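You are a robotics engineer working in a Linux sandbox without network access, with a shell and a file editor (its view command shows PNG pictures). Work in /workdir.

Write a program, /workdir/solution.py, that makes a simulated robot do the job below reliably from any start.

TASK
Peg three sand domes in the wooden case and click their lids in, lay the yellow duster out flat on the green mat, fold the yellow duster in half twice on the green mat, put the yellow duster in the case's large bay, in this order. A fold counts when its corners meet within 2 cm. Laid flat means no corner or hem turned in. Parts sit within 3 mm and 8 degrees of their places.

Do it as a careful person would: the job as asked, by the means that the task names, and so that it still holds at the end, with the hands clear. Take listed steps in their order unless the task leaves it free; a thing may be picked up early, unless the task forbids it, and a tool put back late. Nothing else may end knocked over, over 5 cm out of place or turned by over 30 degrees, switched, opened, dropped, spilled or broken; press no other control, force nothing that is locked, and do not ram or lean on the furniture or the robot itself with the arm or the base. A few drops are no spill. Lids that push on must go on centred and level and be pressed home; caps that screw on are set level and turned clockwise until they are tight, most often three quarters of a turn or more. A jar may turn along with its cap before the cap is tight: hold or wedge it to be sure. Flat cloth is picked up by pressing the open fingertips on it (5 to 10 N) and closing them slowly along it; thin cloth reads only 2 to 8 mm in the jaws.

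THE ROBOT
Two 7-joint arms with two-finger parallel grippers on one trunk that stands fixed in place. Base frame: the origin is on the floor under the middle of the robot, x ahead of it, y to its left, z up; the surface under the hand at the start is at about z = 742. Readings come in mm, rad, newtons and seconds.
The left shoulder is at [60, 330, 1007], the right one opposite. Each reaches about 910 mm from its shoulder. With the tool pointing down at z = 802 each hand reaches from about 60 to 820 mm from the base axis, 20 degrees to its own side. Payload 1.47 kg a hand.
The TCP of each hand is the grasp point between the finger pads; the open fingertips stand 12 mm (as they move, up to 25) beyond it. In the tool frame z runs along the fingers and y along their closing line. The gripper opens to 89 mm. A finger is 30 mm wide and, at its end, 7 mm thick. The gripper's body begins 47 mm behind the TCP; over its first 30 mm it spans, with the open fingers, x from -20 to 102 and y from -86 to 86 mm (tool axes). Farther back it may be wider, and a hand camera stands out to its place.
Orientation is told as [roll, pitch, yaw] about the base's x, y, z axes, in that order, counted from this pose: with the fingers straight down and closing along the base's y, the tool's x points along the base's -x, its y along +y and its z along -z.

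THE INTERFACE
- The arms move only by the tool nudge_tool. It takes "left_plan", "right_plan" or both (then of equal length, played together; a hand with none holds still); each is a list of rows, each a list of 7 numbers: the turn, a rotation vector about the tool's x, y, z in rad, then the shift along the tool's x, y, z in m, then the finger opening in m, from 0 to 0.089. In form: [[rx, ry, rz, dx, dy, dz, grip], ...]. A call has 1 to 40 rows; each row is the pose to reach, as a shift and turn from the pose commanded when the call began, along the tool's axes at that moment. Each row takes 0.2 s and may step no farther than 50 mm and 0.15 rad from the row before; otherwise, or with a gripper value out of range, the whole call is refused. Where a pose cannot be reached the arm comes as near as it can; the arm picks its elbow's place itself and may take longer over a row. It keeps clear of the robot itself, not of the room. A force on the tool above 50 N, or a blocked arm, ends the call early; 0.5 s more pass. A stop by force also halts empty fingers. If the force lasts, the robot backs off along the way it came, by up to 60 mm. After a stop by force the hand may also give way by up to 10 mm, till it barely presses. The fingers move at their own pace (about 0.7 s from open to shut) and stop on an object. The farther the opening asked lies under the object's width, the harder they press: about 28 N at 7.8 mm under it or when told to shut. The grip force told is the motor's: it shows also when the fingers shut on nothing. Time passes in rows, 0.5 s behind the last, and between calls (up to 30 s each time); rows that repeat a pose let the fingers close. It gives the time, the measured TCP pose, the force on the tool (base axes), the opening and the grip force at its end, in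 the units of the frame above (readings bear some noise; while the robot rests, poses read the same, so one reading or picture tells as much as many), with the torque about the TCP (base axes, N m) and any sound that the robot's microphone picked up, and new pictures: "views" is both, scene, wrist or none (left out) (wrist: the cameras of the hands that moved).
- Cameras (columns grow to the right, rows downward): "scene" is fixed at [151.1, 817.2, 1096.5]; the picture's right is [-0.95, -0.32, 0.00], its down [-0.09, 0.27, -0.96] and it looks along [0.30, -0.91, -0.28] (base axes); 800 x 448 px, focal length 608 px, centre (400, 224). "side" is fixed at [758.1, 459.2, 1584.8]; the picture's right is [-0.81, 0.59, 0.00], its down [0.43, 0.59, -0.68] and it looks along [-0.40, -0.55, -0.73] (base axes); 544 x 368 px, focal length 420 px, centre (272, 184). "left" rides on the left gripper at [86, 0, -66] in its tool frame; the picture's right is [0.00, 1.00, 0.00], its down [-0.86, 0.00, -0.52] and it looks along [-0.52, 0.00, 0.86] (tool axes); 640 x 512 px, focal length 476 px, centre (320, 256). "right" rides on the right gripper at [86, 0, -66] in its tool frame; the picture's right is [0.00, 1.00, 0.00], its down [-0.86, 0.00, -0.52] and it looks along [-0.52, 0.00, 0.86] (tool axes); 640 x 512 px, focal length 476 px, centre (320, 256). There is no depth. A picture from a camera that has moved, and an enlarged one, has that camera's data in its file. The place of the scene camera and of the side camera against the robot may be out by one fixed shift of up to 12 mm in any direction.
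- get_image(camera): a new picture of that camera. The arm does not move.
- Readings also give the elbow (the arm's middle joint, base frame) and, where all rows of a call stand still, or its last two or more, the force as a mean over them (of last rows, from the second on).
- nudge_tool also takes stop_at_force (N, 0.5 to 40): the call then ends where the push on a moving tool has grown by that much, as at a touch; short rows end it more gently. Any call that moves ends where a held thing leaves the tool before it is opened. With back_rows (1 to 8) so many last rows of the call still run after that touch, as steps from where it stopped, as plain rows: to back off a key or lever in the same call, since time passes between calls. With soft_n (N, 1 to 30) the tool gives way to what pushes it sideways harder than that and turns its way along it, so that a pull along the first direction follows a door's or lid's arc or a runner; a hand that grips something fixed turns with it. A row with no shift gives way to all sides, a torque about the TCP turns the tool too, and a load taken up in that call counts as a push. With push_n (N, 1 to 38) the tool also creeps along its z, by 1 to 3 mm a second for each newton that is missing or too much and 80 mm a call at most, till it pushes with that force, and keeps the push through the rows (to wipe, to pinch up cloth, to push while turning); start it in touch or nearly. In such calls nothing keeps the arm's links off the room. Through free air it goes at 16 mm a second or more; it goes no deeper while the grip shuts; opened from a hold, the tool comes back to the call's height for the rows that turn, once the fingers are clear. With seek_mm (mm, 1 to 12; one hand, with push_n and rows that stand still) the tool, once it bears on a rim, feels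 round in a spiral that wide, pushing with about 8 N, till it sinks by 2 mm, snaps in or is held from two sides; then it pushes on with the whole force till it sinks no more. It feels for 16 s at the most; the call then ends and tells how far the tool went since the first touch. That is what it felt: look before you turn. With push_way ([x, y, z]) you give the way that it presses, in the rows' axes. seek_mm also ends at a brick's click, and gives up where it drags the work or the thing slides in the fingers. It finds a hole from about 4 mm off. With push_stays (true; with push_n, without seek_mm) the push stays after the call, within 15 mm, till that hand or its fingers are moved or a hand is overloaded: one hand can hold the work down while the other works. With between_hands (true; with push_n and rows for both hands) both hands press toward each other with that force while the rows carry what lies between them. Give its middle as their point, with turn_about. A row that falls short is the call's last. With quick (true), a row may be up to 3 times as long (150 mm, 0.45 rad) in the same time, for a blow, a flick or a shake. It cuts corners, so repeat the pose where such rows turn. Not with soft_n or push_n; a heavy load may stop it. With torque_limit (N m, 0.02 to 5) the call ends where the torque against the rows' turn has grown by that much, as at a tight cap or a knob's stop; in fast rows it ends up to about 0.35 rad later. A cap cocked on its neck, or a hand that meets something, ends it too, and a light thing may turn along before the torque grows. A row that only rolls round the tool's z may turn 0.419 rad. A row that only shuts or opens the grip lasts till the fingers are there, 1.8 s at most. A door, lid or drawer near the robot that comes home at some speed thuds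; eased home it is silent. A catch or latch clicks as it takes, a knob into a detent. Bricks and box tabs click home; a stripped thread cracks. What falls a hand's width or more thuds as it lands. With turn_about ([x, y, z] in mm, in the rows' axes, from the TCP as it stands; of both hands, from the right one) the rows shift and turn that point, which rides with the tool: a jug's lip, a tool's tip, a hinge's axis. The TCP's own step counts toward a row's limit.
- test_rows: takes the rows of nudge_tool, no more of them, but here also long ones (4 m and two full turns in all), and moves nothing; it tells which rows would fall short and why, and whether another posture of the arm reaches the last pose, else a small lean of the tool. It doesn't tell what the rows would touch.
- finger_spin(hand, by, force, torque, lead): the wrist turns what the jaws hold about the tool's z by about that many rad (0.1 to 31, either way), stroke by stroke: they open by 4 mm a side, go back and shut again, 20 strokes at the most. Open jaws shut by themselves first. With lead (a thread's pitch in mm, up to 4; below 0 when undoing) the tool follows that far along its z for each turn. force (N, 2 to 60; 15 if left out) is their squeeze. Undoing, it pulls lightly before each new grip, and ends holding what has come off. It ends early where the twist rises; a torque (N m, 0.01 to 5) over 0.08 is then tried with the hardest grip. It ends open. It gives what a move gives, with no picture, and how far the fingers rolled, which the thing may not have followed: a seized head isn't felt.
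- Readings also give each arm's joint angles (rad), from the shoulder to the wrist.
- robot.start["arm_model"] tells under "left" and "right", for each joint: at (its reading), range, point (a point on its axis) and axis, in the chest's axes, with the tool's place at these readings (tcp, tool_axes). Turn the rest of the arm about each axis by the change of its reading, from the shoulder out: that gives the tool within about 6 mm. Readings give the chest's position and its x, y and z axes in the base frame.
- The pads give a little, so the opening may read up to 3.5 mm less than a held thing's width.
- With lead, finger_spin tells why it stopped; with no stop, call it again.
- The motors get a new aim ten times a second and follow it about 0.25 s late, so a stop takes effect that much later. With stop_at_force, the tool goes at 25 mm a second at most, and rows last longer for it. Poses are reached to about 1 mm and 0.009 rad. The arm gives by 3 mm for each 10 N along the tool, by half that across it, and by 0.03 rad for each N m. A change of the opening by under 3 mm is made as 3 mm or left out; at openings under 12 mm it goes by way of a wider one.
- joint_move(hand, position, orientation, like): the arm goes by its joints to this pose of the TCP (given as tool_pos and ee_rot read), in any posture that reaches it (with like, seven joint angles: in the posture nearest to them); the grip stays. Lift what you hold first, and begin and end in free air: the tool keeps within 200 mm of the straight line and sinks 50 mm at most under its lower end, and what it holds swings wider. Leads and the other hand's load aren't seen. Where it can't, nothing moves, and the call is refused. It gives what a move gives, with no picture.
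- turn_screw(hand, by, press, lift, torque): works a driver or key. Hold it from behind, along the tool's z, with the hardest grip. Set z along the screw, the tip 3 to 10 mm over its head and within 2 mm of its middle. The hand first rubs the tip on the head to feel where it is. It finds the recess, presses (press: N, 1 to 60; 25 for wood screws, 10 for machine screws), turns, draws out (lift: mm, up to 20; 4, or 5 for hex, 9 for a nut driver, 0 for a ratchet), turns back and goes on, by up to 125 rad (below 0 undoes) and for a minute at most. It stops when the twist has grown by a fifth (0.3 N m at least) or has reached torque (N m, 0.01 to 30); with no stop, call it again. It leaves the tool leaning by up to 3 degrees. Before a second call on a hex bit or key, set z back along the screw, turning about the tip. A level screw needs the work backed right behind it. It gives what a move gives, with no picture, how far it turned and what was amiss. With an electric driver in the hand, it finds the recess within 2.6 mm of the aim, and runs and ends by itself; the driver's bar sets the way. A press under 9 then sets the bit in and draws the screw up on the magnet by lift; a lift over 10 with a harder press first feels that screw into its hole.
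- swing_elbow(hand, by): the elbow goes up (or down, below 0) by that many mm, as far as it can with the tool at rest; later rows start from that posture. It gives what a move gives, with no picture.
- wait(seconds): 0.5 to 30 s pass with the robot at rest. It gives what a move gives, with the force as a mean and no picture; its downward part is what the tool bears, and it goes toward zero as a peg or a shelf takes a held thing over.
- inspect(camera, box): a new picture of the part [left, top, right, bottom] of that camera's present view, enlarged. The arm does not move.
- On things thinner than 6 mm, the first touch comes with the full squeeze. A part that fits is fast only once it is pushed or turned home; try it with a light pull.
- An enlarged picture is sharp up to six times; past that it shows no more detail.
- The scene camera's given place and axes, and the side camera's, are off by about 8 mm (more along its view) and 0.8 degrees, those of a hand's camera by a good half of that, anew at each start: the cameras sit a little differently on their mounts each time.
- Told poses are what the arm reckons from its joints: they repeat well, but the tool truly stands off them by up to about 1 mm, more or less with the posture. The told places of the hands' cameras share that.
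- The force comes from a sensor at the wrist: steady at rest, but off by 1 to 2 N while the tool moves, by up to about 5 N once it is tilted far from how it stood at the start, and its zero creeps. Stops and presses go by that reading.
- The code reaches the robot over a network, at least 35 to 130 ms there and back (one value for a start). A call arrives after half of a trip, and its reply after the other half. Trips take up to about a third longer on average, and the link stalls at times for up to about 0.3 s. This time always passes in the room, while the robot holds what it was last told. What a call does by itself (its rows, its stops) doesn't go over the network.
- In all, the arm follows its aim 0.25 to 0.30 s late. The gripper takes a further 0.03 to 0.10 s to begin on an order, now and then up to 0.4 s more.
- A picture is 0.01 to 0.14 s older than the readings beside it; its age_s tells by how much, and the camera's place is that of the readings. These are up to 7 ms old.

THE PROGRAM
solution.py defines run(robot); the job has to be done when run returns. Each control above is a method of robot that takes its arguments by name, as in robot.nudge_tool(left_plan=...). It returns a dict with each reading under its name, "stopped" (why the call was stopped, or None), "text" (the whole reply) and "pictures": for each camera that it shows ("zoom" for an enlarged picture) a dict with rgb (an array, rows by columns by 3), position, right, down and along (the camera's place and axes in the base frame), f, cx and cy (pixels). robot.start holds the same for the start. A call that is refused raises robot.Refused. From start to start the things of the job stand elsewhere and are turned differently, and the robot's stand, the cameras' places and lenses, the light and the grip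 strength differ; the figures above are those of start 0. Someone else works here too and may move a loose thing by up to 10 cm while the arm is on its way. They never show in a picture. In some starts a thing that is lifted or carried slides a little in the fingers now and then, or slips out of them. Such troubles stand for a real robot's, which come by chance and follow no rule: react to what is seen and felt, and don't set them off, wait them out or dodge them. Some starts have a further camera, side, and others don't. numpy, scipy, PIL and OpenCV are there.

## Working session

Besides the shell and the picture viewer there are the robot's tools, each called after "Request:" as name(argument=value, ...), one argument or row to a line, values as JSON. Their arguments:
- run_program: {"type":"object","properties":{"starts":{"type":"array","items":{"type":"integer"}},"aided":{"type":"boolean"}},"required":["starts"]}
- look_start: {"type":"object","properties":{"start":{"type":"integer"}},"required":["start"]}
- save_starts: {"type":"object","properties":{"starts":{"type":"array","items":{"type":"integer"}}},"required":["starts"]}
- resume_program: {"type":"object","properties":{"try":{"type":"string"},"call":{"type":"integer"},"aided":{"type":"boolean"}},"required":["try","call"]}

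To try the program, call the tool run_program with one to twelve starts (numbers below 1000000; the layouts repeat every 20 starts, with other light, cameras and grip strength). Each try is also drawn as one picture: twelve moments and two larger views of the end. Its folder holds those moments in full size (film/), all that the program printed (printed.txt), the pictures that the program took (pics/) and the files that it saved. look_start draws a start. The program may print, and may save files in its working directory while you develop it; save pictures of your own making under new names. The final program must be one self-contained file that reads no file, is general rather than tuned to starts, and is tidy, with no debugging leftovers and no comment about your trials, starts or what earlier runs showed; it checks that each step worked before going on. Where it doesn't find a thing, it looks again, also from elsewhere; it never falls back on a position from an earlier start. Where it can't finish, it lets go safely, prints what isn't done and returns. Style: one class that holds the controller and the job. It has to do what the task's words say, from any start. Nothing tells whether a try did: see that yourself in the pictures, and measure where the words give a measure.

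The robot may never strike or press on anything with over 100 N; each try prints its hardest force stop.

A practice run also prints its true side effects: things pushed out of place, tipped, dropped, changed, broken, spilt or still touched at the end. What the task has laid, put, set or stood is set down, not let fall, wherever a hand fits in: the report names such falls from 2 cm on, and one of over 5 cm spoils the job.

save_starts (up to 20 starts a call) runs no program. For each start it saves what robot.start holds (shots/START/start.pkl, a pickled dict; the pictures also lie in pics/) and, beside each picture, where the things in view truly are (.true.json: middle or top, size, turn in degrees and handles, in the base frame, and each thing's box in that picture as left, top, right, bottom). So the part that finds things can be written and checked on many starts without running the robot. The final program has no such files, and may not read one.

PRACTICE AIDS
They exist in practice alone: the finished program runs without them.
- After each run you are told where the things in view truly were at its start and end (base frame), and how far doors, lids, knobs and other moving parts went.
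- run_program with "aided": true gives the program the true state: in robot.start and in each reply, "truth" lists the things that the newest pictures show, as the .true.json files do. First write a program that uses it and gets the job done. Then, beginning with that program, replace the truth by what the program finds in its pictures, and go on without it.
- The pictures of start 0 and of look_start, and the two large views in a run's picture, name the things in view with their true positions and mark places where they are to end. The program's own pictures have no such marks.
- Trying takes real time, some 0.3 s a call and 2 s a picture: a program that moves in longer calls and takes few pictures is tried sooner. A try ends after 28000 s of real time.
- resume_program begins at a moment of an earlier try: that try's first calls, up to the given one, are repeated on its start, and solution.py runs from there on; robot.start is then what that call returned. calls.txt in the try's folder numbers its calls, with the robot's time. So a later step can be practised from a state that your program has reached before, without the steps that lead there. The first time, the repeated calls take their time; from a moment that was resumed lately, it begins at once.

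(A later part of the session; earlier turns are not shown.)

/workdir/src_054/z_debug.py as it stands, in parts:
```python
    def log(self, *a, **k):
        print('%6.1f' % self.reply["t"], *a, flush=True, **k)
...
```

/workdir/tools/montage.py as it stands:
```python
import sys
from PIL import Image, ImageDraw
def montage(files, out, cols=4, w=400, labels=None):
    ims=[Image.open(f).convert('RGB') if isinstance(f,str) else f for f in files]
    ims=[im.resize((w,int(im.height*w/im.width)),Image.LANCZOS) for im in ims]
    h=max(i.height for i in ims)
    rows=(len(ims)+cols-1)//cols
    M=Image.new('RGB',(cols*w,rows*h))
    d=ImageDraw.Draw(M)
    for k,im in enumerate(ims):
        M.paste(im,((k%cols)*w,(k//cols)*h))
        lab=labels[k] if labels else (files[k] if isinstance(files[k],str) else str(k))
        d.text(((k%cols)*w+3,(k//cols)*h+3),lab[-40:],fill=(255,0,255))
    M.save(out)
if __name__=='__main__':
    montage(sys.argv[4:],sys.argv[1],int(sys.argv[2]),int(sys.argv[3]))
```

```bash
cd /workdir; cut -c1-260 runs/054_start154/log.txt | awk '$1>1077' | grep -vE "stance|  hem " | head -90; ls runs/054_start154/*.png | tail -12
```

```text
1078.1 PIC p050_top_right
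1078.1   TRUE corners [[368, -32, 744], [383, -332, 749], [710, -329, 749], [702, -23, 748]] open 0.97 top 755.0 dist [300, 327, 306, 334, 452, 444]
1078.1 ROUND after 5 area 102847 ('sides', [305.0, 330.0, 315.0, 334.0], 'wavy', 5, 'blunt', [2.0, 2.0, 7.0, 3.0], 'skew', 14, 'rucks', 131)
1078.1 FLAT
1082.7 elbow right 3 [-11.  35.]
1084.2    joints off [0.0, 0.0, -0.0, -0.01, -0.0, 0.0, 0.0]
1086.9 press l [400.2, -44.3, 768.2] o[-1.54, 0.0, -0.05] F[-0.8, 0.9, 7.5] w40.2 ff1.0 | r [675.3, -36.3, 767.8] o[-1.55, 0.0, 0.01] F[-1.0, -0.4, 7.4] w39.9 ff0.2
1088.7 worked l [413.2, -45.1, 769.2] o[-1.54, 0.0, -0.05] F[-2.4, 0.3, 7.3] w10.5 ff0.2 | r [663.1, -36.5, 768.9] o[-1.55, 0.0, 0.01] F[2.0, -0.2, 6.7] w10.8 ff0.1
1090.5 shut l [418.4, -42.8, 768.9] o[-1.54, 0.0, -0.05] F[-0.4, -0.8, 2.7] w2.4 ff27.9 | r [658.9, -37.1, 769.4] o[-1.54, 0.01, 0.01] F[6.5, 1.8, 1.5] w3.5 ff28.2
1091.5 short right 17.1 0.01 []
1091.5 lifted l [418.8, -42.7, 792.9] o[-1.54, 0.0, -0.05] F[-0.5, -0.1, 0.5] w2.4 ff27.7 | r [659.0, -44.0, 778.8] o[-1.55, 0.01, 0.01] F[13.4, -1.2, -18.1] w2.8 ff28.0
1093.2 STOPPED stopped in row 3 (right hand): the held thing left the tool; the commanded pose is now the measured one []
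1093.2 TROUBLE! stopped in row 3 (right hand): the held thing left the tool; the commanded pose is now the measured one
1103.2 PIC p051_top_right
1103.2   TRUE corners [[441, -12, 743], [372, -278, 751], [700, -321, 749], [688, -48, 743]] open 0.85 top 777.0 dist [274, 330, 273, 249, 403, 390]
1103.2 ROUND after 42 area 89158 ('sides', [343.0, 310.0, 265.0, 290.0], 'wavy', 13, 'blunt', [11.0, 17.0, 17.0, 4.0], 'skew', 14, 'rucks', 579)
1103.2 hem [ 373. -279.] [ 700. -321.] 1.29 1.0 0.9
1103.2 hem [ 700. -321.] [681. -37.] 1.24 0.9 0.3
1103.2 DO hem+1
1103.2 plan cost 0.30 gap 39
1112.1 press l [658.9, -57.1, 768.2] o[-3.99, 0.04, -0.04] F[-1.0, 1.1, 7.1] w40.2 ff1.0 | r [685.7, -295.0, 767.8] o[-3.07, 0.01, 0.0] F[-0.9, 0.2, 6.1] w39.5 ff0.4
1114.0 worked l [650.2, -65.4, 769.4] o[-3.99, 0.05, -0.04] F[2.4, 1.5, 6.6] w10.8 ff1.2 | r [685.9, -283.0, 768.8] o[-3.08, 0.01, -0.0] F[-0.7, -2.0, 7.5] w10.5 ff0.1
1120.3 shut l [647.4, -67.3, 769.8] o[-3.99, 0.05, -0.03] F[4.9, 1.3, 3.3] w6.3 ff3.7 | r [683.8, -276.4, 768.5] o[-3.08, 0.0, 0.0] F[0.4, -0.6, 3.0] w2.4 ff27.5
1122.1 shut l [649.3, -65.4, 771.1] o[-3.98, 0.05, -0.03] F[7.3, 2.8, 0.7] w2.1 ff26.0
1123.2 short left 11.9 0.004 []
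1123.2 lifted l [650.3, -62.5, 784.6] o[-3.98, 0.05, -0.02] F[16.8, 0.0, -13.6] w2.4 ff27.2 | r [683.3, -276.7, 790.2] o[-3.08, 0.0, 0.0] F[-0.2, 0.2, 0.0] w2.4 ff28.5
1125.2 STOPPED stopped in row 3 (left hand): the held thing left the tool; the commanded pose is now the measured one []
1125.2 TROUBLE stopped in row 3 (left hand): the held thing left the tool; the commanded pose is now the measured one
1137.9 PIC p052_top_right
1137.9   TRUE corners [[408, -18, 743], [428, -309, 752], [573, -85, 752], [698, -58, 748]] open 0.56 top 789.0 dist [291, 266, 127, 292, 178, 368]
1137.9 ROUND after inf area 58154 None
1137.9 hem [410. -20.] [ 429. -309.] -0.02 0.1 0.6
1137.9 hem [698. -52.] [410. -20.] -0.34 0.2 0.1
1137.9 DO one
1137.9 elbow right -5 [11. 28.]
1141.2    joints off [0.0, -0.0, -0.0, -0.0, -0.0, 0.0, 0.0]
1144.5 elbow right -11 [-27.  26.]
1149.5    joints off [0.02, 0.06, -0.01, 0.01, -0.06, -0.04, 0.04]
1152.6 press r [440.5, -286.3, 767.5] o[-2.07, -0.0, 0.0] F[-2.2, -0.1, 8.5] w40.2 ff0.6
1155.5 worked r [441.6, -286.7, 768.5] o[-2.07, 0.0, 0.0] F[0.4, -0.6, 7.4] w10.5 ff1.4
1157.0 shut r [439.6, -286.0, 769.0] o[-2.07, -0.0, -0.0] F[0.2, 0.4, 0.2] w2.1 ff27.4
1158.1 lifted r [440.0, -285.9, 793.8] o[-2.07, -0.0, -0.0] F[0.2, 0.3, -0.3] w2.1 ff27.9
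1161.6 STOPPED stopped in row 14 (right hand): the force on the tool passed its limit at 50 N (the readings are from after the stop); the commanded pose is now the measured one []
1161.6 TROUBLE stopped in row 14 (right hand): the force on the tool passed its limit at 50 N (the readings are from after the stop); the commanded pose is now the measured one
1167.8 PIC p053_top_right
1167.8   TRUE corners [[553, 85, 762], [488, -60, 768], [573, 85, 757], [677, -73, 762]] open 0.21 top 798.0 dist [159, 168, 189, 200, 20, 189]
1167.8 ROUND after inf area 21221 None
1167.8 hem [683. -69.] [541.  93.] -1.32 0.0 0.0
1167.8 hem [489. -53.] [683. -69.] -1.48 0.0 0.0
1167.8 DO one
1174.7 press r [558.3, -54.9, 770.2] o[-2.19, 0.0, 0.0] F[-0.7, -1.3, 6.7] w39.5 ff0.1
1177.3 worked r [559.1, -53.8, 771.3] o[-2.19, 0.01, -0.0] F[1.1, 0.6, 5.9] w12.9 ff2.1
1178.7 shut r [558.3, -54.5, 772.4] o[-2.19, 0.01, 0.0] F[0.1, 0.7, 5.2] w3.1 ff27.7
1179.8 lifted r [557.2, -55.2, 794.8] o[-2.19, 0.0, 0.0] F[-0.2, 0.3, -0.4] w3.1 ff28.3
1183.0 STOPPED stopped in row 13 (right hand): the held thing left the tool; the commanded pose is now the measured one []
1183.0 TROUBLE stopped in row 13 (right hand): the held thing left the tool; the commanded pose is now the measured one
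1185.5 PIC p054_top_right
1185.5   TRUE corners [[682, 29, 743], [515, 141, 753], [510, 4, 748], [672, -98, 749]] open 0.32 top 800.0 dist [201, 137, 191, 127, 173, 285]
1185.5 ROUND after 256 area 33617 ('sides', [211.0, 193.0, 277.0, 99.0], 'wavy', 26, 'blunt', [10.0, 6.0, 43.0, 7.0], 'skew', 15, 'rucks', 295)
1185.5 hem [747.  35.] [517. 147.] -0.62 0.1 0.5
1185.5 hem [517. 147.] [672. -95.] -0.69 0.5 0.9
1185.5 hem [745. -41.] [517. 147.] -0.71 0.4 0.5
1185.5 hem [745. -41.] [544. 153.] -0.82 0.4 0.2
1185.5 hem [747.  35.] [544. 153.] -0.82 0.1 0.2
1185.5 hem [507.  91.] [672. -95.] -0.86 0.0 0.9
1185.5 hem [512.   5.] [745. -41.] -1.16 0.5 0.4
1185.5 DO one
1190.2 elbow right 3 [-0. 40.]
1191.7    joints off [-0.01, -0.0, 0.02, 0.01, -0.01, -0.01, 0.01]
1194.6 press r [668.9, -69.5, 768.0] o[-1.41, 0.0, 0.0] F[-1.9, -0.8, 6.5] w39.9 ff0.7
1196.7 worked r [670.1, -69.8, 768.9] o[-1.41, 0.01, -0.0] F[0.0, -0.9, 6.3] w10.8 ff1.1
1202.8 shut r [668.5, -69.7, 768.2] o[-1.41, 0.0, -0.0] F[-0.6, -1.1, 3.1] w0.0 ff15.0
1203.9 lifted r [667.8, -69.5, 791.6] o[-1.41, 0.0, -0.0] F[-0.1, 0.1, -0.2] w0.0 ff15.5
1203.9 MISS ['right'] {'right': array(0.)}
1206.4 press r [669.2, -65.1, 767.6] o[-1.41, 0.0, 0.0] F[-0.2, -0.5, 5.9] w47.9 ff1.2
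1208.7 worked r [669.9, -65.0, 770.1] o[-1.41, 0.0, 0.0] F[0.7, -0.3, 8.0] w11.9 ff3.6
1210.2 shut r [667.5, -64.7, 770.0] o[-1.41, -0.0, -0.0] F[-1.6, -0.3, 5.6] w2.8 ff25.0
1211.4 short right 14.7 0.011 []
1211.4 lifted r [664.3, -63.8, 780.7] o[-1.41, -0.01, 0.0] F[3.8, 5.7, -14.4] w2.4 ff24.6
1213.5 STOPPED stopped in row 5 (right hand): the held thing left the tool; the commanded pose is now the measured one []
1213.5 TROUBLE stopped in row 5 (right hand): the held thing left the tool; the commanded pose is now the measured one
1216.8 PIC p055_top_right
1216.8   TRUE corners [[682, 30, 743], [515, 141, 756], [510, 4, 748], [675, -96, 760]] open 0.34 top 798.0 dist [200, 137, 193, 127, 174, 285]
1216.8 ROUND after 237 area 35814 ('sides', [222.0, 190.0, 263.0, 143.0], 'wavy', 25, 'blunt', [13.0, 41.0, 12.0, 3.0], 'skew', 96, 'rucks', 390)
1216.8 hem [758.  50.] [518. 150.] -0.42 0.4 0.3
1216.8 hem [758.  50.] [543. 154.] -0.65 0.4 0.2
1216.8 hem [518. 150.] [678. -93.] -0.91 0.3 0.3
1216.8 hem [509.  93.] [678. -93.] -0.95 0.3 0.3
1216.8 DO one
1223.9 press r [667.0, 84.3, 769.9] o[-2.33, 0.11, 0.11] F[-1.8, -0.8, 6.8] w39.5 ff0.5
runs/054_start154/p049_top_right.png
runs/054_start154/p050_top_right.png
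runs/054_start154/p051_top_right.png
runs/054_start154/p052_top_right.png
runs/054_start154/p053_top_right.png
runs/054_start154/p054_top_right.png
runs/054_start154/p055_top_right.png
runs/054_start154/p056_top_right.png
runs/054_start154/p057_top_right.png
runs/054_start154/p058_top_right.png
runs/054_start154/p059_top_right.png
runs/054_start154/p060_top_right.png
```

View /workdir/runs/054_start154/film.png

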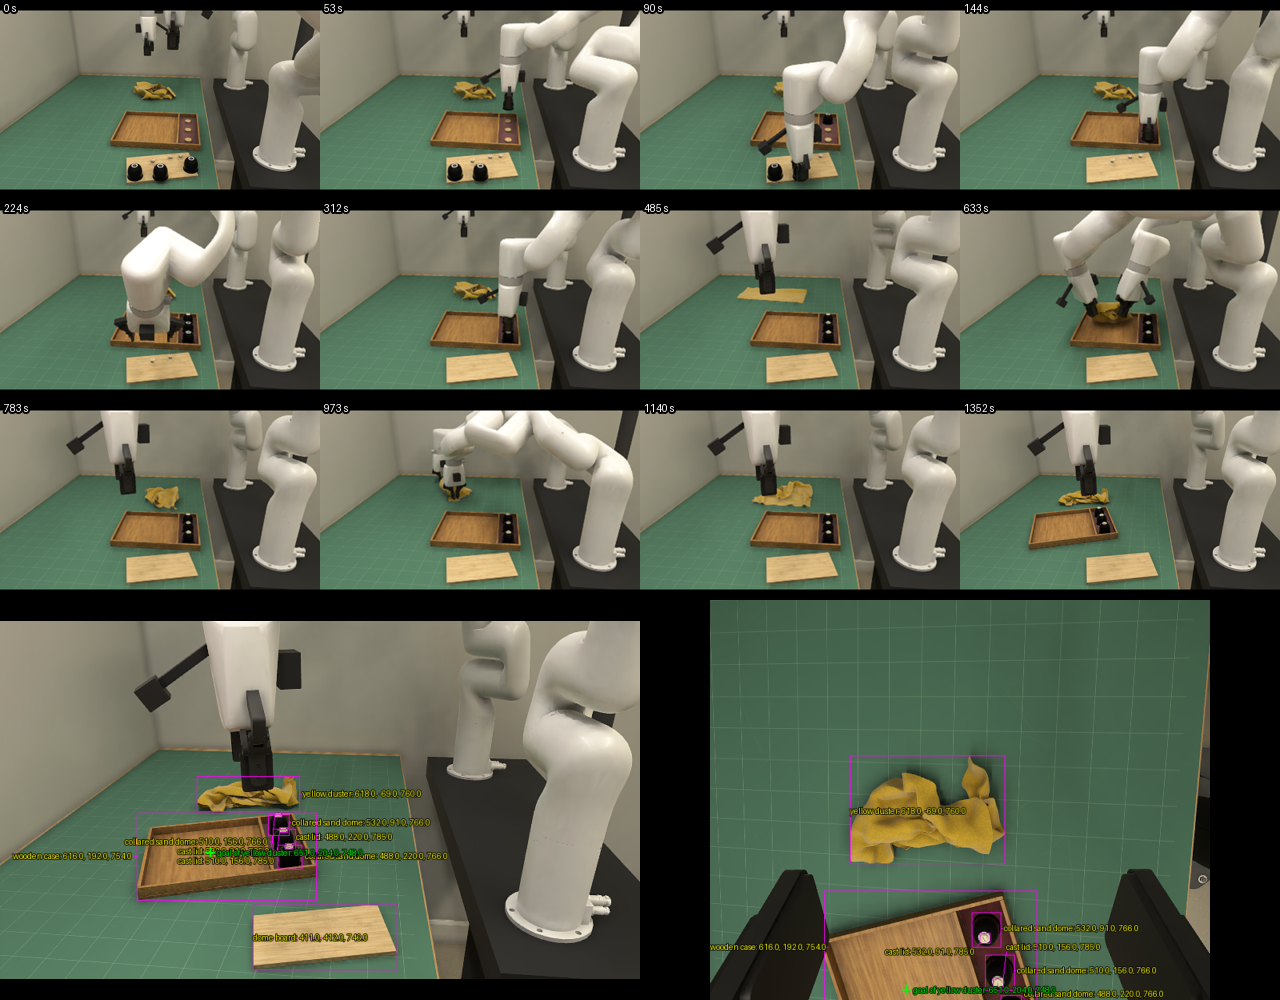

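```bash
cd /workdir; cut -c1-200 runs/054_start154/log.txt | awk '$1>1216' | grep -E "lifted|STOPPED|TRUE|DO|short" | head -40; echo; grep -nE "STOPPED|short" runs/047_start120/log.txt | cut -c1-150 | head -30; echo; python3 - <<'E'
import re,glob
for f in sorted(glob.glob('/workdir/runs/0[3-5]*/log.txt')):
    n=0;hits=[]
    for l in open(f):
        if ' lifted ' in l:
            for m in re.finditer(r'([lr]) \[([^\]]*)\] o\[[^\]]*\] F\[([^\]]*)\]',l):
                n+=1; F=[float(v) for v in m.group(3).split(',')]
                if F[2]<-3: hits.append((l.split()[0],m.group(1),m.group(2),F[2]))
    if hits: print(f[14:26],n,hits[:5])
E
cat runs/0[3-5]*/log.txt | grep -c " lifted "
```

```text
1216.8   TRUE corners [[682, 30, 743], [515, 141, 756], [510, 4, 748], [675, -96, 760]] open 0.34 top 798.0 dist [200, 137, 193, 127, 174, 285]
1216.8 DO one
1230.2 lifted r [666.3, 83.7, 793.4] o[-2.33, 0.11, 0.11] F[-0.2, 0.4, -0.1] w3.5 ff27.4
1233.1 STOPPED stopped in row 11 (right hand): the held thing left the tool; the commanded pose is now the measured one []
1235.6   TRUE corners [[620, -21, 771], [639, 53, 761], [514, 7, 746], [678, -90, 761]] open 0.2 top 803.0 dist [77, 134, 191, 90, 112, 148]
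1235.6 DO one
1255.1 lifted r [531.7, 53.7, 800.3] o[-1.82, 0.0, 0.0] F[-0.2, 0.1, -0.2] w3.8 ff28.6
1258.1 STOPPED stopped in row 11 (right hand): the held thing left the tool; the commanded pose is now the measured one []
1260.6   TRUE corners [[601, -87, 743], [635, 14, 744], [674, 130, 747], [632, -69, 743]] open 0.32 top 796.0 dist [106, 122, 203, 35, 228, 83]
1260.6 DO one
1280.0 lifted r [601.5, -13.9, 799.8] o[-2.96, 0.0, -0.0] F[-0.1, 0.2, -0.4] w2.1 ff19.7
1283.1 STOPPED stopped in row 12 (right hand): the held thing left the tool; the commanded pose is now the measured one []
1285.6   TRUE corners [[610, -36, 743], [590, 141, 767], [686, 129, 750], [632, -35, 749]] open 0.29 top 812.0 dist [179, 98, 172, 22, 181, 181]
1285.6 DO one
1299.3 lifted r [577.8, 95.8, 795.1] o[-2.69, 0.0, 0.0] F[-0.5, 1.1, -2.8] w7.7 ff17.7
1302.4 STOPPED stopped in row 13 (right hand): the held thing left the tool; the commanded pose is now the measured one ['heard: thud']
1305.0   TRUE corners [[454, -3, 743], [580, 2, 766], [641, -16, 778], [623, -56, 746]] open 0.23 top 797.0 dist [128, 64, 54, 177, 190, 74]
1305.0 DO one
1316.8 lifted r [659.2, 46.7, 795.2] o[-2.53, 0.04, 0.03] F[-0.3, 0.5, -0.4] w10.5 ff20.4
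1318.8 STOPPED stopped in row 7 (right hand): the force on the tool passed its limit at 50 N (the readings are from after the stop); the commanded pose is now the measured one []
1328.4   TRUE corners [[513, -10, 743], [618, 25, 754], [522, -78, 773], [656, -39, 757]] open 0.27 top 792.0 dist [111, 142, 140, 146, 74, 74]
1328.4 DO one
1334.7 short right 17.4 0.04 []
1346.6 lifted r [547.0, 26.4, 814.8] o[-3.84, -0.0, -0.0] F[-0.2, 0.3, -0.6] w3.1 ff27.6
1349.8 STOPPED stopped in row 13 (right hand): the held thing left the tool; the commanded pose is now the measured one []

93: 234.9 short left 6.2 0.004 []
103: 253.0 short right 6.2 0.004 []
134: 330.2 short left 11.1 0.023 []
137: 341.1 short left 7.2 0.005 []
149: 368.6 short left 6.2 0.003 []
178: 428.5 STOPPED stopped in row 8 (right hand): the held thing left the tool; the commanded pose is now the measured one []
190: 456.8 STOPPED stopped in row 11 (right hand): the held thing left the tool; the commanded pose is now the measured one []
201: 474.8 STOPPED stopped in row 8 (right hand): the held thing left the tool; the commanded pose is now the measured one []
213: 494.6 STOPPED stopped in row 14 (right hand): the held thing left the tool; the commanded pose is now the measured one []
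230: 513.1 short right 13.8 0.026 []
231: 516.9 short right 13.9 0.02 []
241: 536.9 short left 9.6 0.012 []
243: 538.6 STOPPED stopped in row 6 (left hand): the arm was blocked; the commanded pose is now the measured one []
257: 565.6 STOPPED stopped in row 13 (right hand): the held thing left the tool; the commanded pose is now the measured one []
271: 585.8 short right 16.6 0.025 []
272: 589.8 short right 21.7 0.03 []
283: 617.0 STOPPED stopped in row 6 (left hand): the held thing left the tool; the commanded pose is now the measured one []

046_start116 24 [('745.3', 'r', '406.7, -160.7, 790.3', -5.3)]
047_start120 23 [('536.9', 'l', '576.7, -181.0, 786.0', -6.9)]
054_start148 33 [('1337.8', 'r', '501.6, -5.3, 787.4', -11.6)]
054_start154 43 [('1091.5', 'r', '659.0, -44.0, 778.8', -18.1), ('1123.2', 'l', '650.3, -62.5, 784.6', -13.6), ('1211.4', 'r', '664.3, -63.8, 780.7', -14.4)]
1177
```

```bash
cd /workdir; D=runs/054_start154; python3 tools/montage.py tmp/a.png 4 400 $D/p050_top_right.png $D/p051_top_right.png $D/p052_top_right.png $D/p053_top_right.png $D/p054_top_right.png $D/p056_top_right.png $D/p058_top_right.png $D/p060_top_right.png
```

```text
(no output)
```

View /workdir/tmp/a.png

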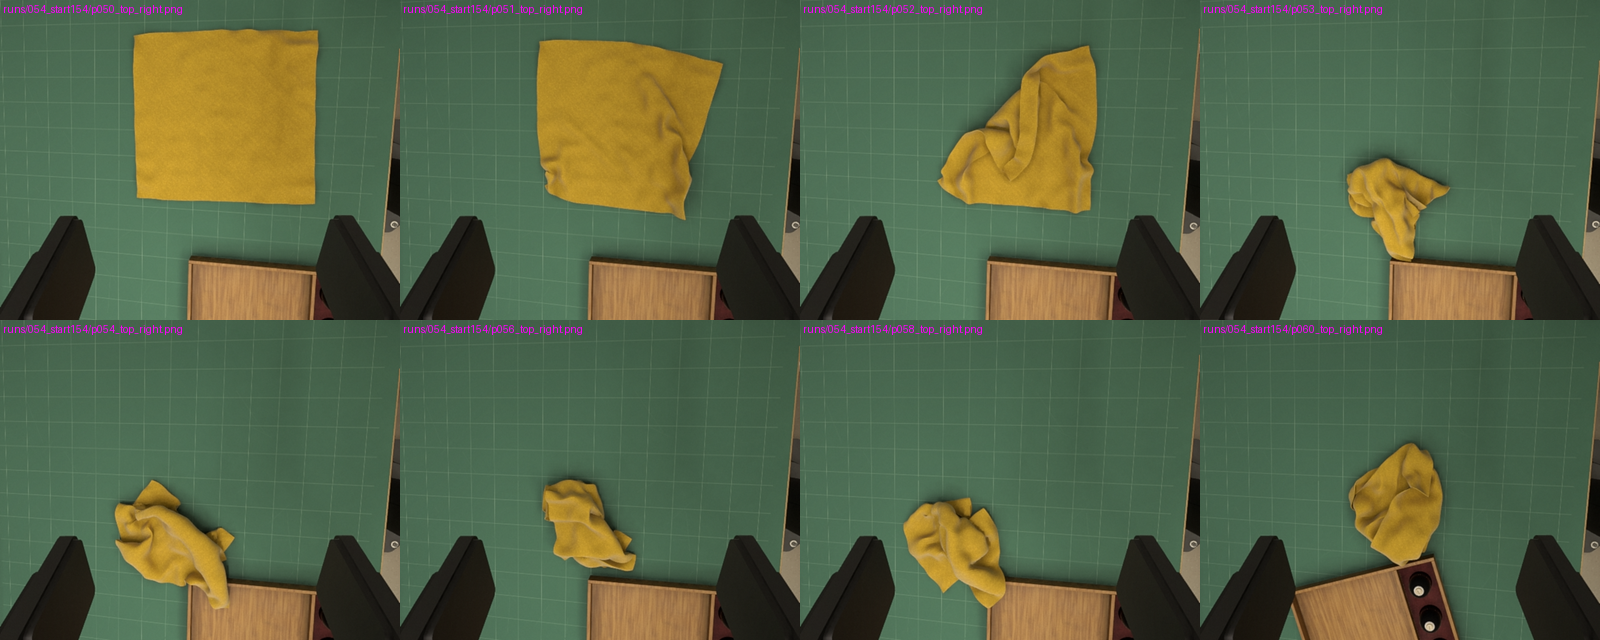

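```bash
cd /workdir; for s in 140 142 144 148 151 153 154 156 159; do echo "== $s"; awk '/GAPS fold2/{f=1} f{print} /GAPS bay \[|TROUBLE/{f=0}' runs/054_start$s/log.txt | grep -E "GAPS fold2|astride (left|right) \[|corner |lifted|TRUE pinched|MISS|GAPS bay |TROUBLE" | sed -E 's/ o\[[^]]*\]//; s/ +/ /g' | cut -c1-140 | grep -v "astride [lr][a-z]* \["; done
```

```text
== 140
 769.7 GAPS fold2 [[-5, 8, 6], [-4, 1, 1], [9, -5, 3], [-1, -3, 4]] near [9.0, 6.0, 10.0, 6.0] max 19
 775.8 corner left 27 [ 515. -113.] [ 515. -118.]
 784.6 lifted l [497.7, -134.7, 791.7] F[-0.1, 1.3, -0.4] w2.4 ff22.8
 784.6 TRUE pinched [[498, -134, 40], [503, -128, 2], [495, -138, 37], [494, -140, 37]]
 789.9 corner right 27 [ 352. -114.] [ 360. -120.]
 800.2 lifted r [376.1, -136.1, 793.2] F[0.3, 0.4, -0.3] w4.0 ff28.1
 800.2 TRUE pinched [[490, -138, 40], [487, -121, 1], [486, -141, 38], [485, -143, 39]]
 829.1 GAPS bay [[16, 40, 9], [-67, -87, 7], [29, 20, 8], [22, 27, 11]] near [14.0, 144.0, 10.0, 10.0] max 152
== 142
 906.9 GAPS fold2 [[12, -13, 6], [-4, 3, 7], [-2, 4, 1], [-6, 5, 7]] near [23.0, 2.0, 6.0, 2.0] max 25
 913.5 corner left 27 [529. -45.] [529. -48.]
 923.1 lifted l [510.0, -60.3, 791.4] F[0.3, -0.1, -0.2] w2.8 ff27.4
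 923.1 TRUE pinched [[510, -61, 31], [508, -62, 31], [509, -61, 29], [506, -63, 42]]
 928.2 corner right 27 [362. -19.] [372. -22.]
 938.8 lifted r [385.5, -42.5, 792.3] F[-0.8, 0.9, -0.7] w4.0 ff27.7
 938.8 TRUE pinched [[497, -64, 34], [496, -64, 36], [496, -64, 33], [500, -64, 46]]
 969.5 GAPS bay [[12, -1, 10], [-2, 0, 11], [-6, -1, 7], [-2, 3, 15]] near [14.0, 5.0, 6.0, 5.0] max 18
== 144
 703.2 GAPS fold2 [[-2, 6, 2], [-2, -12, 15], [6, 2, 9], [-2, 4, 3]] near [2.0, 17.0, 10.0, 2.0] max 23
 709.5 corner left 27 [ 505. -123.] [ 506. -123.]
 725.4 lifted l [489.6, -140.4, 797.7] F[-0.3, 0.4, -0.2] w6.4 ff4.5
 725.4 TRUE pinched [[498, -135, 41], [485, -148, 62], [499, -134, 49], [495, -133, 40]]
 730.6 corner right 27 [ 346. -125.] [ 355. -123.]
 744.0 lifted r [371.9, -139.8, 793.0] F[-0.6, 0.5, -1.1] w4.4 ff6.4
 744.0 TRUE pinched [[487, -137, 33], [482, -146, 63], [491, -135, 39], [484, -135, 32]]
 772.3 GAPS bay [[3, -1, 9], [-6, -6, 21], [3, 5, 10], [-1, 3, 9]] near [6.0, 16.0, 5.0, 5.0] max 18
== 148
1276.3 GAPS fold2 [[-1, 6, 2], [-15, -8, 39], [13, -4, 1], [4, 4, 3]] near [5.0, 42.0, 12.0, 5.0] max 47
1282.5 corner left 27 [633. -3.] [630. -6.]
1291.5 lifted l [612.6, -20.6, 790.2] F[0.1, -0.4, 0.0] w3.2 ff28.1
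1291.5 TRUE pinched [[617, -18, 33], [580, -27, 72], [619, -16, 36], [613, -23, 42]]
1296.2 corner right 27 [474. 12.] [482. 11.]
1314.7 lifted r [497.1, -7.9, 796.9] F[0.6, 0.1, 0.7] w0.0 ff12.4
1314.7 TRUE pinched [[605, -18, 32], [553, -39, 74], [608, -16, 34], [605, -20, 44]]
1314.7 MISS astride right 0.0
1317.2 corner right 31 [482. 11.] [483. 14.]
1325.9 lifted r [502.7, -9.5, 811.2] F[0.4, 0.0, 0.7] w0.0 ff22.4
1325.9 TRUE pinched [[605, -18, 32], [554, -38, 75], [608, -16, 34], [605, -20, 44]]
1325.9 MISS astride right 0.0
1328.6 corner right 35 [483. 14.] None
1337.8 lifted r [501.6, -5.3, 787.4] F[5.8, 12.0, -11.6] w34.7 ff22.9
1337.8 TRUE pinched [[599, -30, 38], [554, -50, 86], [603, -27, 39], [599, -31, 49]]
1340.1 TROUBLE! stopped in row 3 (right hand): the held thing left the tool; the commanded pose is now the measured one
== 151
 811.5 GAPS fold2 [[-1, 5, 3], [-2, 7, 1], [0, -6, 11], [3, -7, 9]] near [3.0, 3.0, 4.0, 4.0] max 17
 817.8 corner left 27 [660. 26.] [658. 27.]
 833.6 lifted l [642.1, 9.7, 794.3] F[-0.7, -0.7, -0.3] w3.7 ff21.8
 833.6 TRUE pinched [[648, 16, 39], [650, 5, 15], [644, 10, 39], [642, 9, 37]]
 839.3 corner right 27 [491. 24.] [499. 27.]
 849.4 lifted r [516.5, 10.8, 792.1] F[0.7, -0.2, -0.3] w10.7 ff22.1
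 849.4 TRUE pinched [[636, 14, 33], [633, -5, 16], [633, 9, 36], [631, 7, 36]]
 880.6 GAPS bay [[14, 0, 12], [-22, -14, 7], [-4, 16, 18], [12, 0, 15]] near [4.0, 37.0, 22.0, 4.0] max 40
== 153
 974.3 GAPS fold2 [[0, 6, 4], [-8, 10, 1], [2, -8, 7], [6, -8, 5]] near [10.0, 10.0, 5.0, 5.0] max 24
 980.4 corner left 27 [ 570. -123.] [ 570. -122.]
 990.0 lifted l [552.6, -138.0, 789.6] F[0.3, -0.6, -0.7] w3.6 ff16.8
 990.0 TRUE pinched [[558, -133, 29], [558, -132, 20], [552, -140, 38], [552, -139, 35]]
 995.6 corner right 27 [ 398. -123.] [ 411. -120.]
1009.2 lifted r [427.7, -137.2, 792.9] F[0.0, 0.5, 0.5] w4.0 ff5.1
1009.2 TRUE pinched [[545, -136, 29], [543, -137, 21], [544, -140, 41], [542, -140, 38]]
1037.2 GAPS bay [[1, 4, 8], [0, -2, 7], [-4, 2, 10], [3, -4, 9]] near [5.0, 4.0, 5.0, 4.0] max 9
== 154
 587.1 GAPS fold2 [[-3, 2, 1], [1, 0, 4], [7, -5, 8], [-6, 4, 16]] near [5.0, 5.0, 9.0, 14.0] max 18
 593.3 corner left 27 [586. 52.] [587. 45.]
 610.5 lifted l [570.0, 29.1, 797.2] F[-0.1, 0.1, -0.2] w7.3 ff5.5
 610.5 TRUE pinched [[571, 30, 30], [571, 33, 35], [575, 36, 52], [570, 31, 58]]
 615.6 corner right 27 [417. 55.] [422. 51.]
 626.2 lifted r [439.2, 32.8, 791.6] F[0.4, -0.1, -0.1] w3.8 ff27.3
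 626.2 TRUE pinched [[555, 25, 27], [558, 30, 31], [572, 35, 46], [567, 31, 57]]
 656.4 GAPS bay [[1, -4, 7], [6, -8, 8], [2, 4, 11], [-10, 8, 18]] near [6.0, 6.0, 10.0, 14.0] max 24
== 156
1161.8 GAPS fold2 [[-2, 5, 10], [1, -5, 9], [5, -3, 3], [-3, 4, 1]] near [9.0, 7.0, 7.0, 9.0] max 13
1168.7 corner left 27 [612. -22.] [611. -24.]
1186.2 lifted l [595.1, -40.8, 797.8] F[0.2, 0.1, 0.1] w5.3 ff6.2
1186.2 TRUE pinched [[603, -32, 48], [600, -38, 50], [604, -33, 35], [591, -35, 22]]
1191.4 corner right 27 [441. -21.] [450. -21.]
1206.8 lifted r [467.0, -39.3, 799.5] F[0.4, -1.5, 0.3] w6.0 ff5.9
1206.8 TRUE pinched [[593, -34, 38], [591, -39, 41], [589, -37, 26], [571, -42, 20]]
1234.2 GAPS bay [[-7, 8, 13], [-3, 2, 15], [5, -3, 8], [4, -8, 7]] near [7.0, 7.0, 5.0, 5.0] max 20
== 159
 784.2 GAPS fold2 [[-4, 6, 6], [10, -11, 8], [4, -5, 16], [-12, 11, 1]] near [11.0, 12.0, 12.0, 11.0] max 32
 791.1 corner left 27 [ 523. -131.] [ 520. -131.]
 801.5 lifted l [502.3, -146.0, 791.7] F[-0.1, 0.3, 0.0] w2.4 ff27.7
 801.5 TRUE pinched [[502, -146, 26], [500, -148, 38], [505, -145, 48], [500, -140, 1]]
 806.6 corner right 27 [ 358. -118.] [ 369. -121.]
 815.5 lifted r [385.3, -139.9, 793.5] F[0.1, 0.4, 0.0] w4.1 ff27.5
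 815.5 TRUE pinched [[487, -149, 26], [490, -150, 37], [498, -145, 45], [498, -135, 1]]
 844.3 GAPS bay [[22, 18, 7], [24, 26, 16], [14, 40, 14], [-58, -83, 7]] near [12.0, 12.0, 17.0, 129.0] max 143
```

```bash
cd /workdir; for d in runs/0[3-4]*; do n=$(basename $d | cut -d_ -f1); [ "$n" != "$p" ] && { echo "$n: $(grep -A1 -E "def (stow|put_in_bay)" $d/solution.py | tail -1 | cut -c1-170)"; }; p=$n; done; for s in 140 142 151 153 159; do awk '/GAPS fold2/{f=1} f{print} /corner right|TROUBLE/{f=0}' runs/054_start$s/log.txt | grep -E "press|worked|shut|astride left" | cut -c1-130; done; ls runs/054_start1{40,42,51,53,59,44,54,56}/*take_corners*left.png | grep bay0
```

```text
030:         """Hangs the folded duster by its near hems and lays it in the bay from the far wall on."""
031:         """Hangs the folded duster by its near hems and lays it in the bay from the far wall on."""
032:         """Hangs the folded duster by its near hems and lays it in the bay from the far wall on."""
033:         """Hangs the folded duster by its last crease and lays it in the bay from the near wall on."""
034:         """Hangs the folded duster by its last crease and lays it in the bay from the near wall on."""
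035:         """Hangs the folded duster by the ends of its last crease and lays it in the bay from the far wall on."""
036:         """Hangs the folded duster by the ends of its last crease and lays it in the bay from the far wall on."""
037:         """Hangs the folded duster by its four corners and lays it in the bay from the opposite corner on."""
038:         """Hangs the folded duster by its four corners and lays it in the bay from the opposite corner on."""
039:         """Hangs the folded duster by its loose corners and lays it in the bay from the divider on."""
040:         """Hangs the folded duster by its loose corners and lays it in the bay from the divider on."""
041:         """Hangs the folded duster by its loose corners and lays it in the bay from the divider on."""
042:         """Hangs the folded duster by its loose corners and lays it in the bay from the divider on."""
043:         """Hangs the folded duster by its loose corners and lays it in the bay from the divider on."""
044:         """Hangs the folded duster by its loose corners and lays it in the bay from the divider on."""
045:         """Takes the folded duster by both ends of its last crease and draws it over the rim into the large bay."""
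046:         """Takes the folded duster by both ends of its open side and draws it over the rim into the large bay."""
047:         """Takes the folded duster by both ends of its open side and draws it over the rim into the large bay."""
048:         """Takes the folded duster by both ends of its open side and draws it over the rim into the large bay."""
049:         """Takes the folded duster by both ends of its open side and draws it over the rim into the large bay."""
 773.1 astride left [-2.36  0.06  0.06] 0
 779.1 press l [507.3, -128.8, 758.3] o[-2.36, 0.06, 0.06] F[-2.6, 3.0, 11.6] w79.6 ff8.8
 782.1 worked l [501.9, -132.0, 767.6] o[-2.36, 0.06, 0.06] F[1.0, 4.8, 7.4] w11.2 ff2.7
 783.6 shut l [498.6, -133.8, 767.2] o[-2.36, 0.06, 0.06] F[0.6, 2.7, 2.7] w2.4 ff22.8
 910.8 astride left [-2.51  0.06  0.05] 0
 917.2 press l [519.2, -55.2, 760.0] o[-2.51, 0.07, 0.05] F[-1.7, 2.6, 11.2] w76.9 ff4.6
 920.5 worked l [513.4, -59.3, 768.5] o[-2.51, 0.07, 0.05] F[1.8, 3.5, 8.8] w9.6 ff1.4
 922.0 shut l [511.1, -60.4, 768.2] o[-2.51, 0.07, 0.05] F[2.0, 1.4, 4.0] w2.8 ff27.6
 815.1 astride left [-2.33  0.05  0.06] 0
 820.7 press l [650.3, 16.7, 758.3] o[-2.33, 0.05, 0.06] F[-3.0, -0.3, 6.9] w81.0 ff2.9
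 825.1 worked l [645.5, 12.5, 768.2] o[-2.33, 0.06, 0.05] F[-0.9, 3.4, 8.1] w11.1 ff2.3
 831.4 shut l [643.5, 10.0, 768.0] o[-2.33, 0.06, 0.06] F[0.8, 0.0, 3.8] w5.2 ff2.8
 832.6 shut l [642.1, 9.5, 768.7] o[-2.33, 0.06, 0.06] F[-0.8, -0.5, 0.0] w3.7 ff21.7
 977.6 astride left [-2.36  0.06  0.06] 0
 983.3 press l [560.6, -131.7, 758.2] o[-2.36, 0.05, 0.06] F[-1.3, 0.7, 8.6] w81.6 ff3.6
 987.5 worked l [556.5, -136.3, 768.5] o[-2.36, 0.06, 0.06] F[0.3, 3.6, 9.3] w12.4 ff2.2
 989.0 shut l [554.7, -138.3, 767.9] o[-2.36, 0.06, 0.06] F[2.4, 0.0, 4.5] w3.6 ff17.3
 787.7 astride left [-2.45  0.06  0.05] 0
 794.4 press l [510.4, -140.3, 760.0] o[-2.45, 0.06, 0.04] F[-2.4, 1.8, 9.5] w76.3 ff3.8
 798.4 worked l [504.9, -143.5, 768.0] o[-2.45, 0.06, 0.05] F[0.3, 4.8, 7.8] w10.8 ff1.2
 799.7 shut l [502.3, -145.2, 767.8] o[-2.45, 0.06, 0.05] F[0.5, 1.2, 3.2] w2.4 ff28.0
runs/054_start140/p033_bay0-take_corners_left.png
runs/054_start140/p034_zbay0-take_corners_left.png
runs/054_start142/p028_bay0-take_corners_left.png
runs/054_start142/p029_zbay0-take_corners_left.png
runs/054_start144/p029_bay0-take_corners_left.png
runs/054_start144/p030_zbay0-take_corners_left.png
runs/054_start151/p033_bay0-take_corners_left.png
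runs/054_start151/p034_zbay0-take_corners_left.png
runs/054_start153/p048_bay0-take_corners_left.png
runs/054_start153/p049_zbay0-take_corners_left.png
runs/054_start154/p025_bay0-take_corners_left.png
runs/054_start154/p026_zbay0-take_corners_left.png
runs/054_start156/p059_bay0-take_corners_left.png
runs/054_start156/p060_zbay0-take_corners_left.png
runs/054_start159/p036_bay0-take_corners_left.png
runs/054_start159/p037_zbay0-take_corners_left.png
```

```bash
cd /workdir; python3 tools/montage.py tmp/a.png 4 400 $(ls runs/054_start1{40,59,51,42,53,44,54,56}/*_zbay0-take_corners_left.png); grep -h -E "GAPS (fold2|bay)|TROUBLE" runs/045_*/log.txt | cut -c1-140 | head -30
```

```text
 264.5 TROUBLE! stopped in row 3 (left hand): the held thing left the tool; the commanded pose is now the measured one
 558.8 TROUBLE! a hand fell short of its aim
 683.6 TROUBLE stopped in row 16 (left hand): the held thing left the tool; the commanded pose is now the measured one
 812.7 TROUBLE! stopped in row 9 (right hand): the force on the tool passed its limit at 50 N (the readings are from after the stop); the co
 296.8 TROUBLE! stopped in row 9 (right hand): the force on the tool passed its limit at 50 N (the readings are from after the stop); the co
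 551.2 TROUBLE! stopped in row 7 (right hand): the force on the tool passed its limit at 50 N (the readings are from after the stop); the co
 256.6 TROUBLE! stopped in row 10 (right hand): the force on the tool passed its limit at 50 N (the readings are from after the stop); the c
 718.6 TROUBLE! stopped in row 2 (right hand): the force on the tool passed its limit at 50 N (the readings are from after the stop); the co
 397.2 TROUBLE! the lower corners do not lie out
 156.8 TROUBLE the duster slipped
 437.5 TROUBLE! stopped in row 4 (right hand): the force on the tool passed its limit at 50 N (the readings are from after the stop); the co
 660.8 TROUBLE stopped in row 11 (left hand): the held thing left the tool; the commanded pose is now the measured one
 367.2 TROUBLE! a hand fell short of its aim
 565.8 TROUBLE a hand fell short of its aim
 447.9 TROUBLE! a pinch missed
 543.0 TROUBLE! stopped in row 9 (left hand): the force on the tool passed its limit at 50 N (the readings are from after the stop); the com
 545.4 TROUBLE a hand fell short of its aim
 312.4 TROUBLE! stopped in row 10 (right hand): the force on the tool passed its limit at 50 N (the readings are from after the stop); the c
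 379.8 TROUBLE! the lower corners do not lie out
 349.5 GAPS fold2 [[0, 1, 9], [1, 1, 5], [0, -4, 1], [0, 2, 14]] near [4.0, 4.0, 6.0, 5.0] max 14
 406.5 GAPS bay [[2, 2, 12], [-2, 20, 10], [-2, -24, 8], [1, 2, 20]] near [8.0, 19.0, 26.0, 8.0] max 43
 623.2 TROUBLE! a pinch missed
 745.9 TROUBLE! a hand fell short of its aim
 236.4 TROUBLE! stopped in row 8 (right hand): the force on the tool passed its limit at 50 N (the readings are from after the stop); the co
 359.9 TROUBLE! a hand fell short of its aim
 586.9 TROUBLE! a hand fell short of its aim
```

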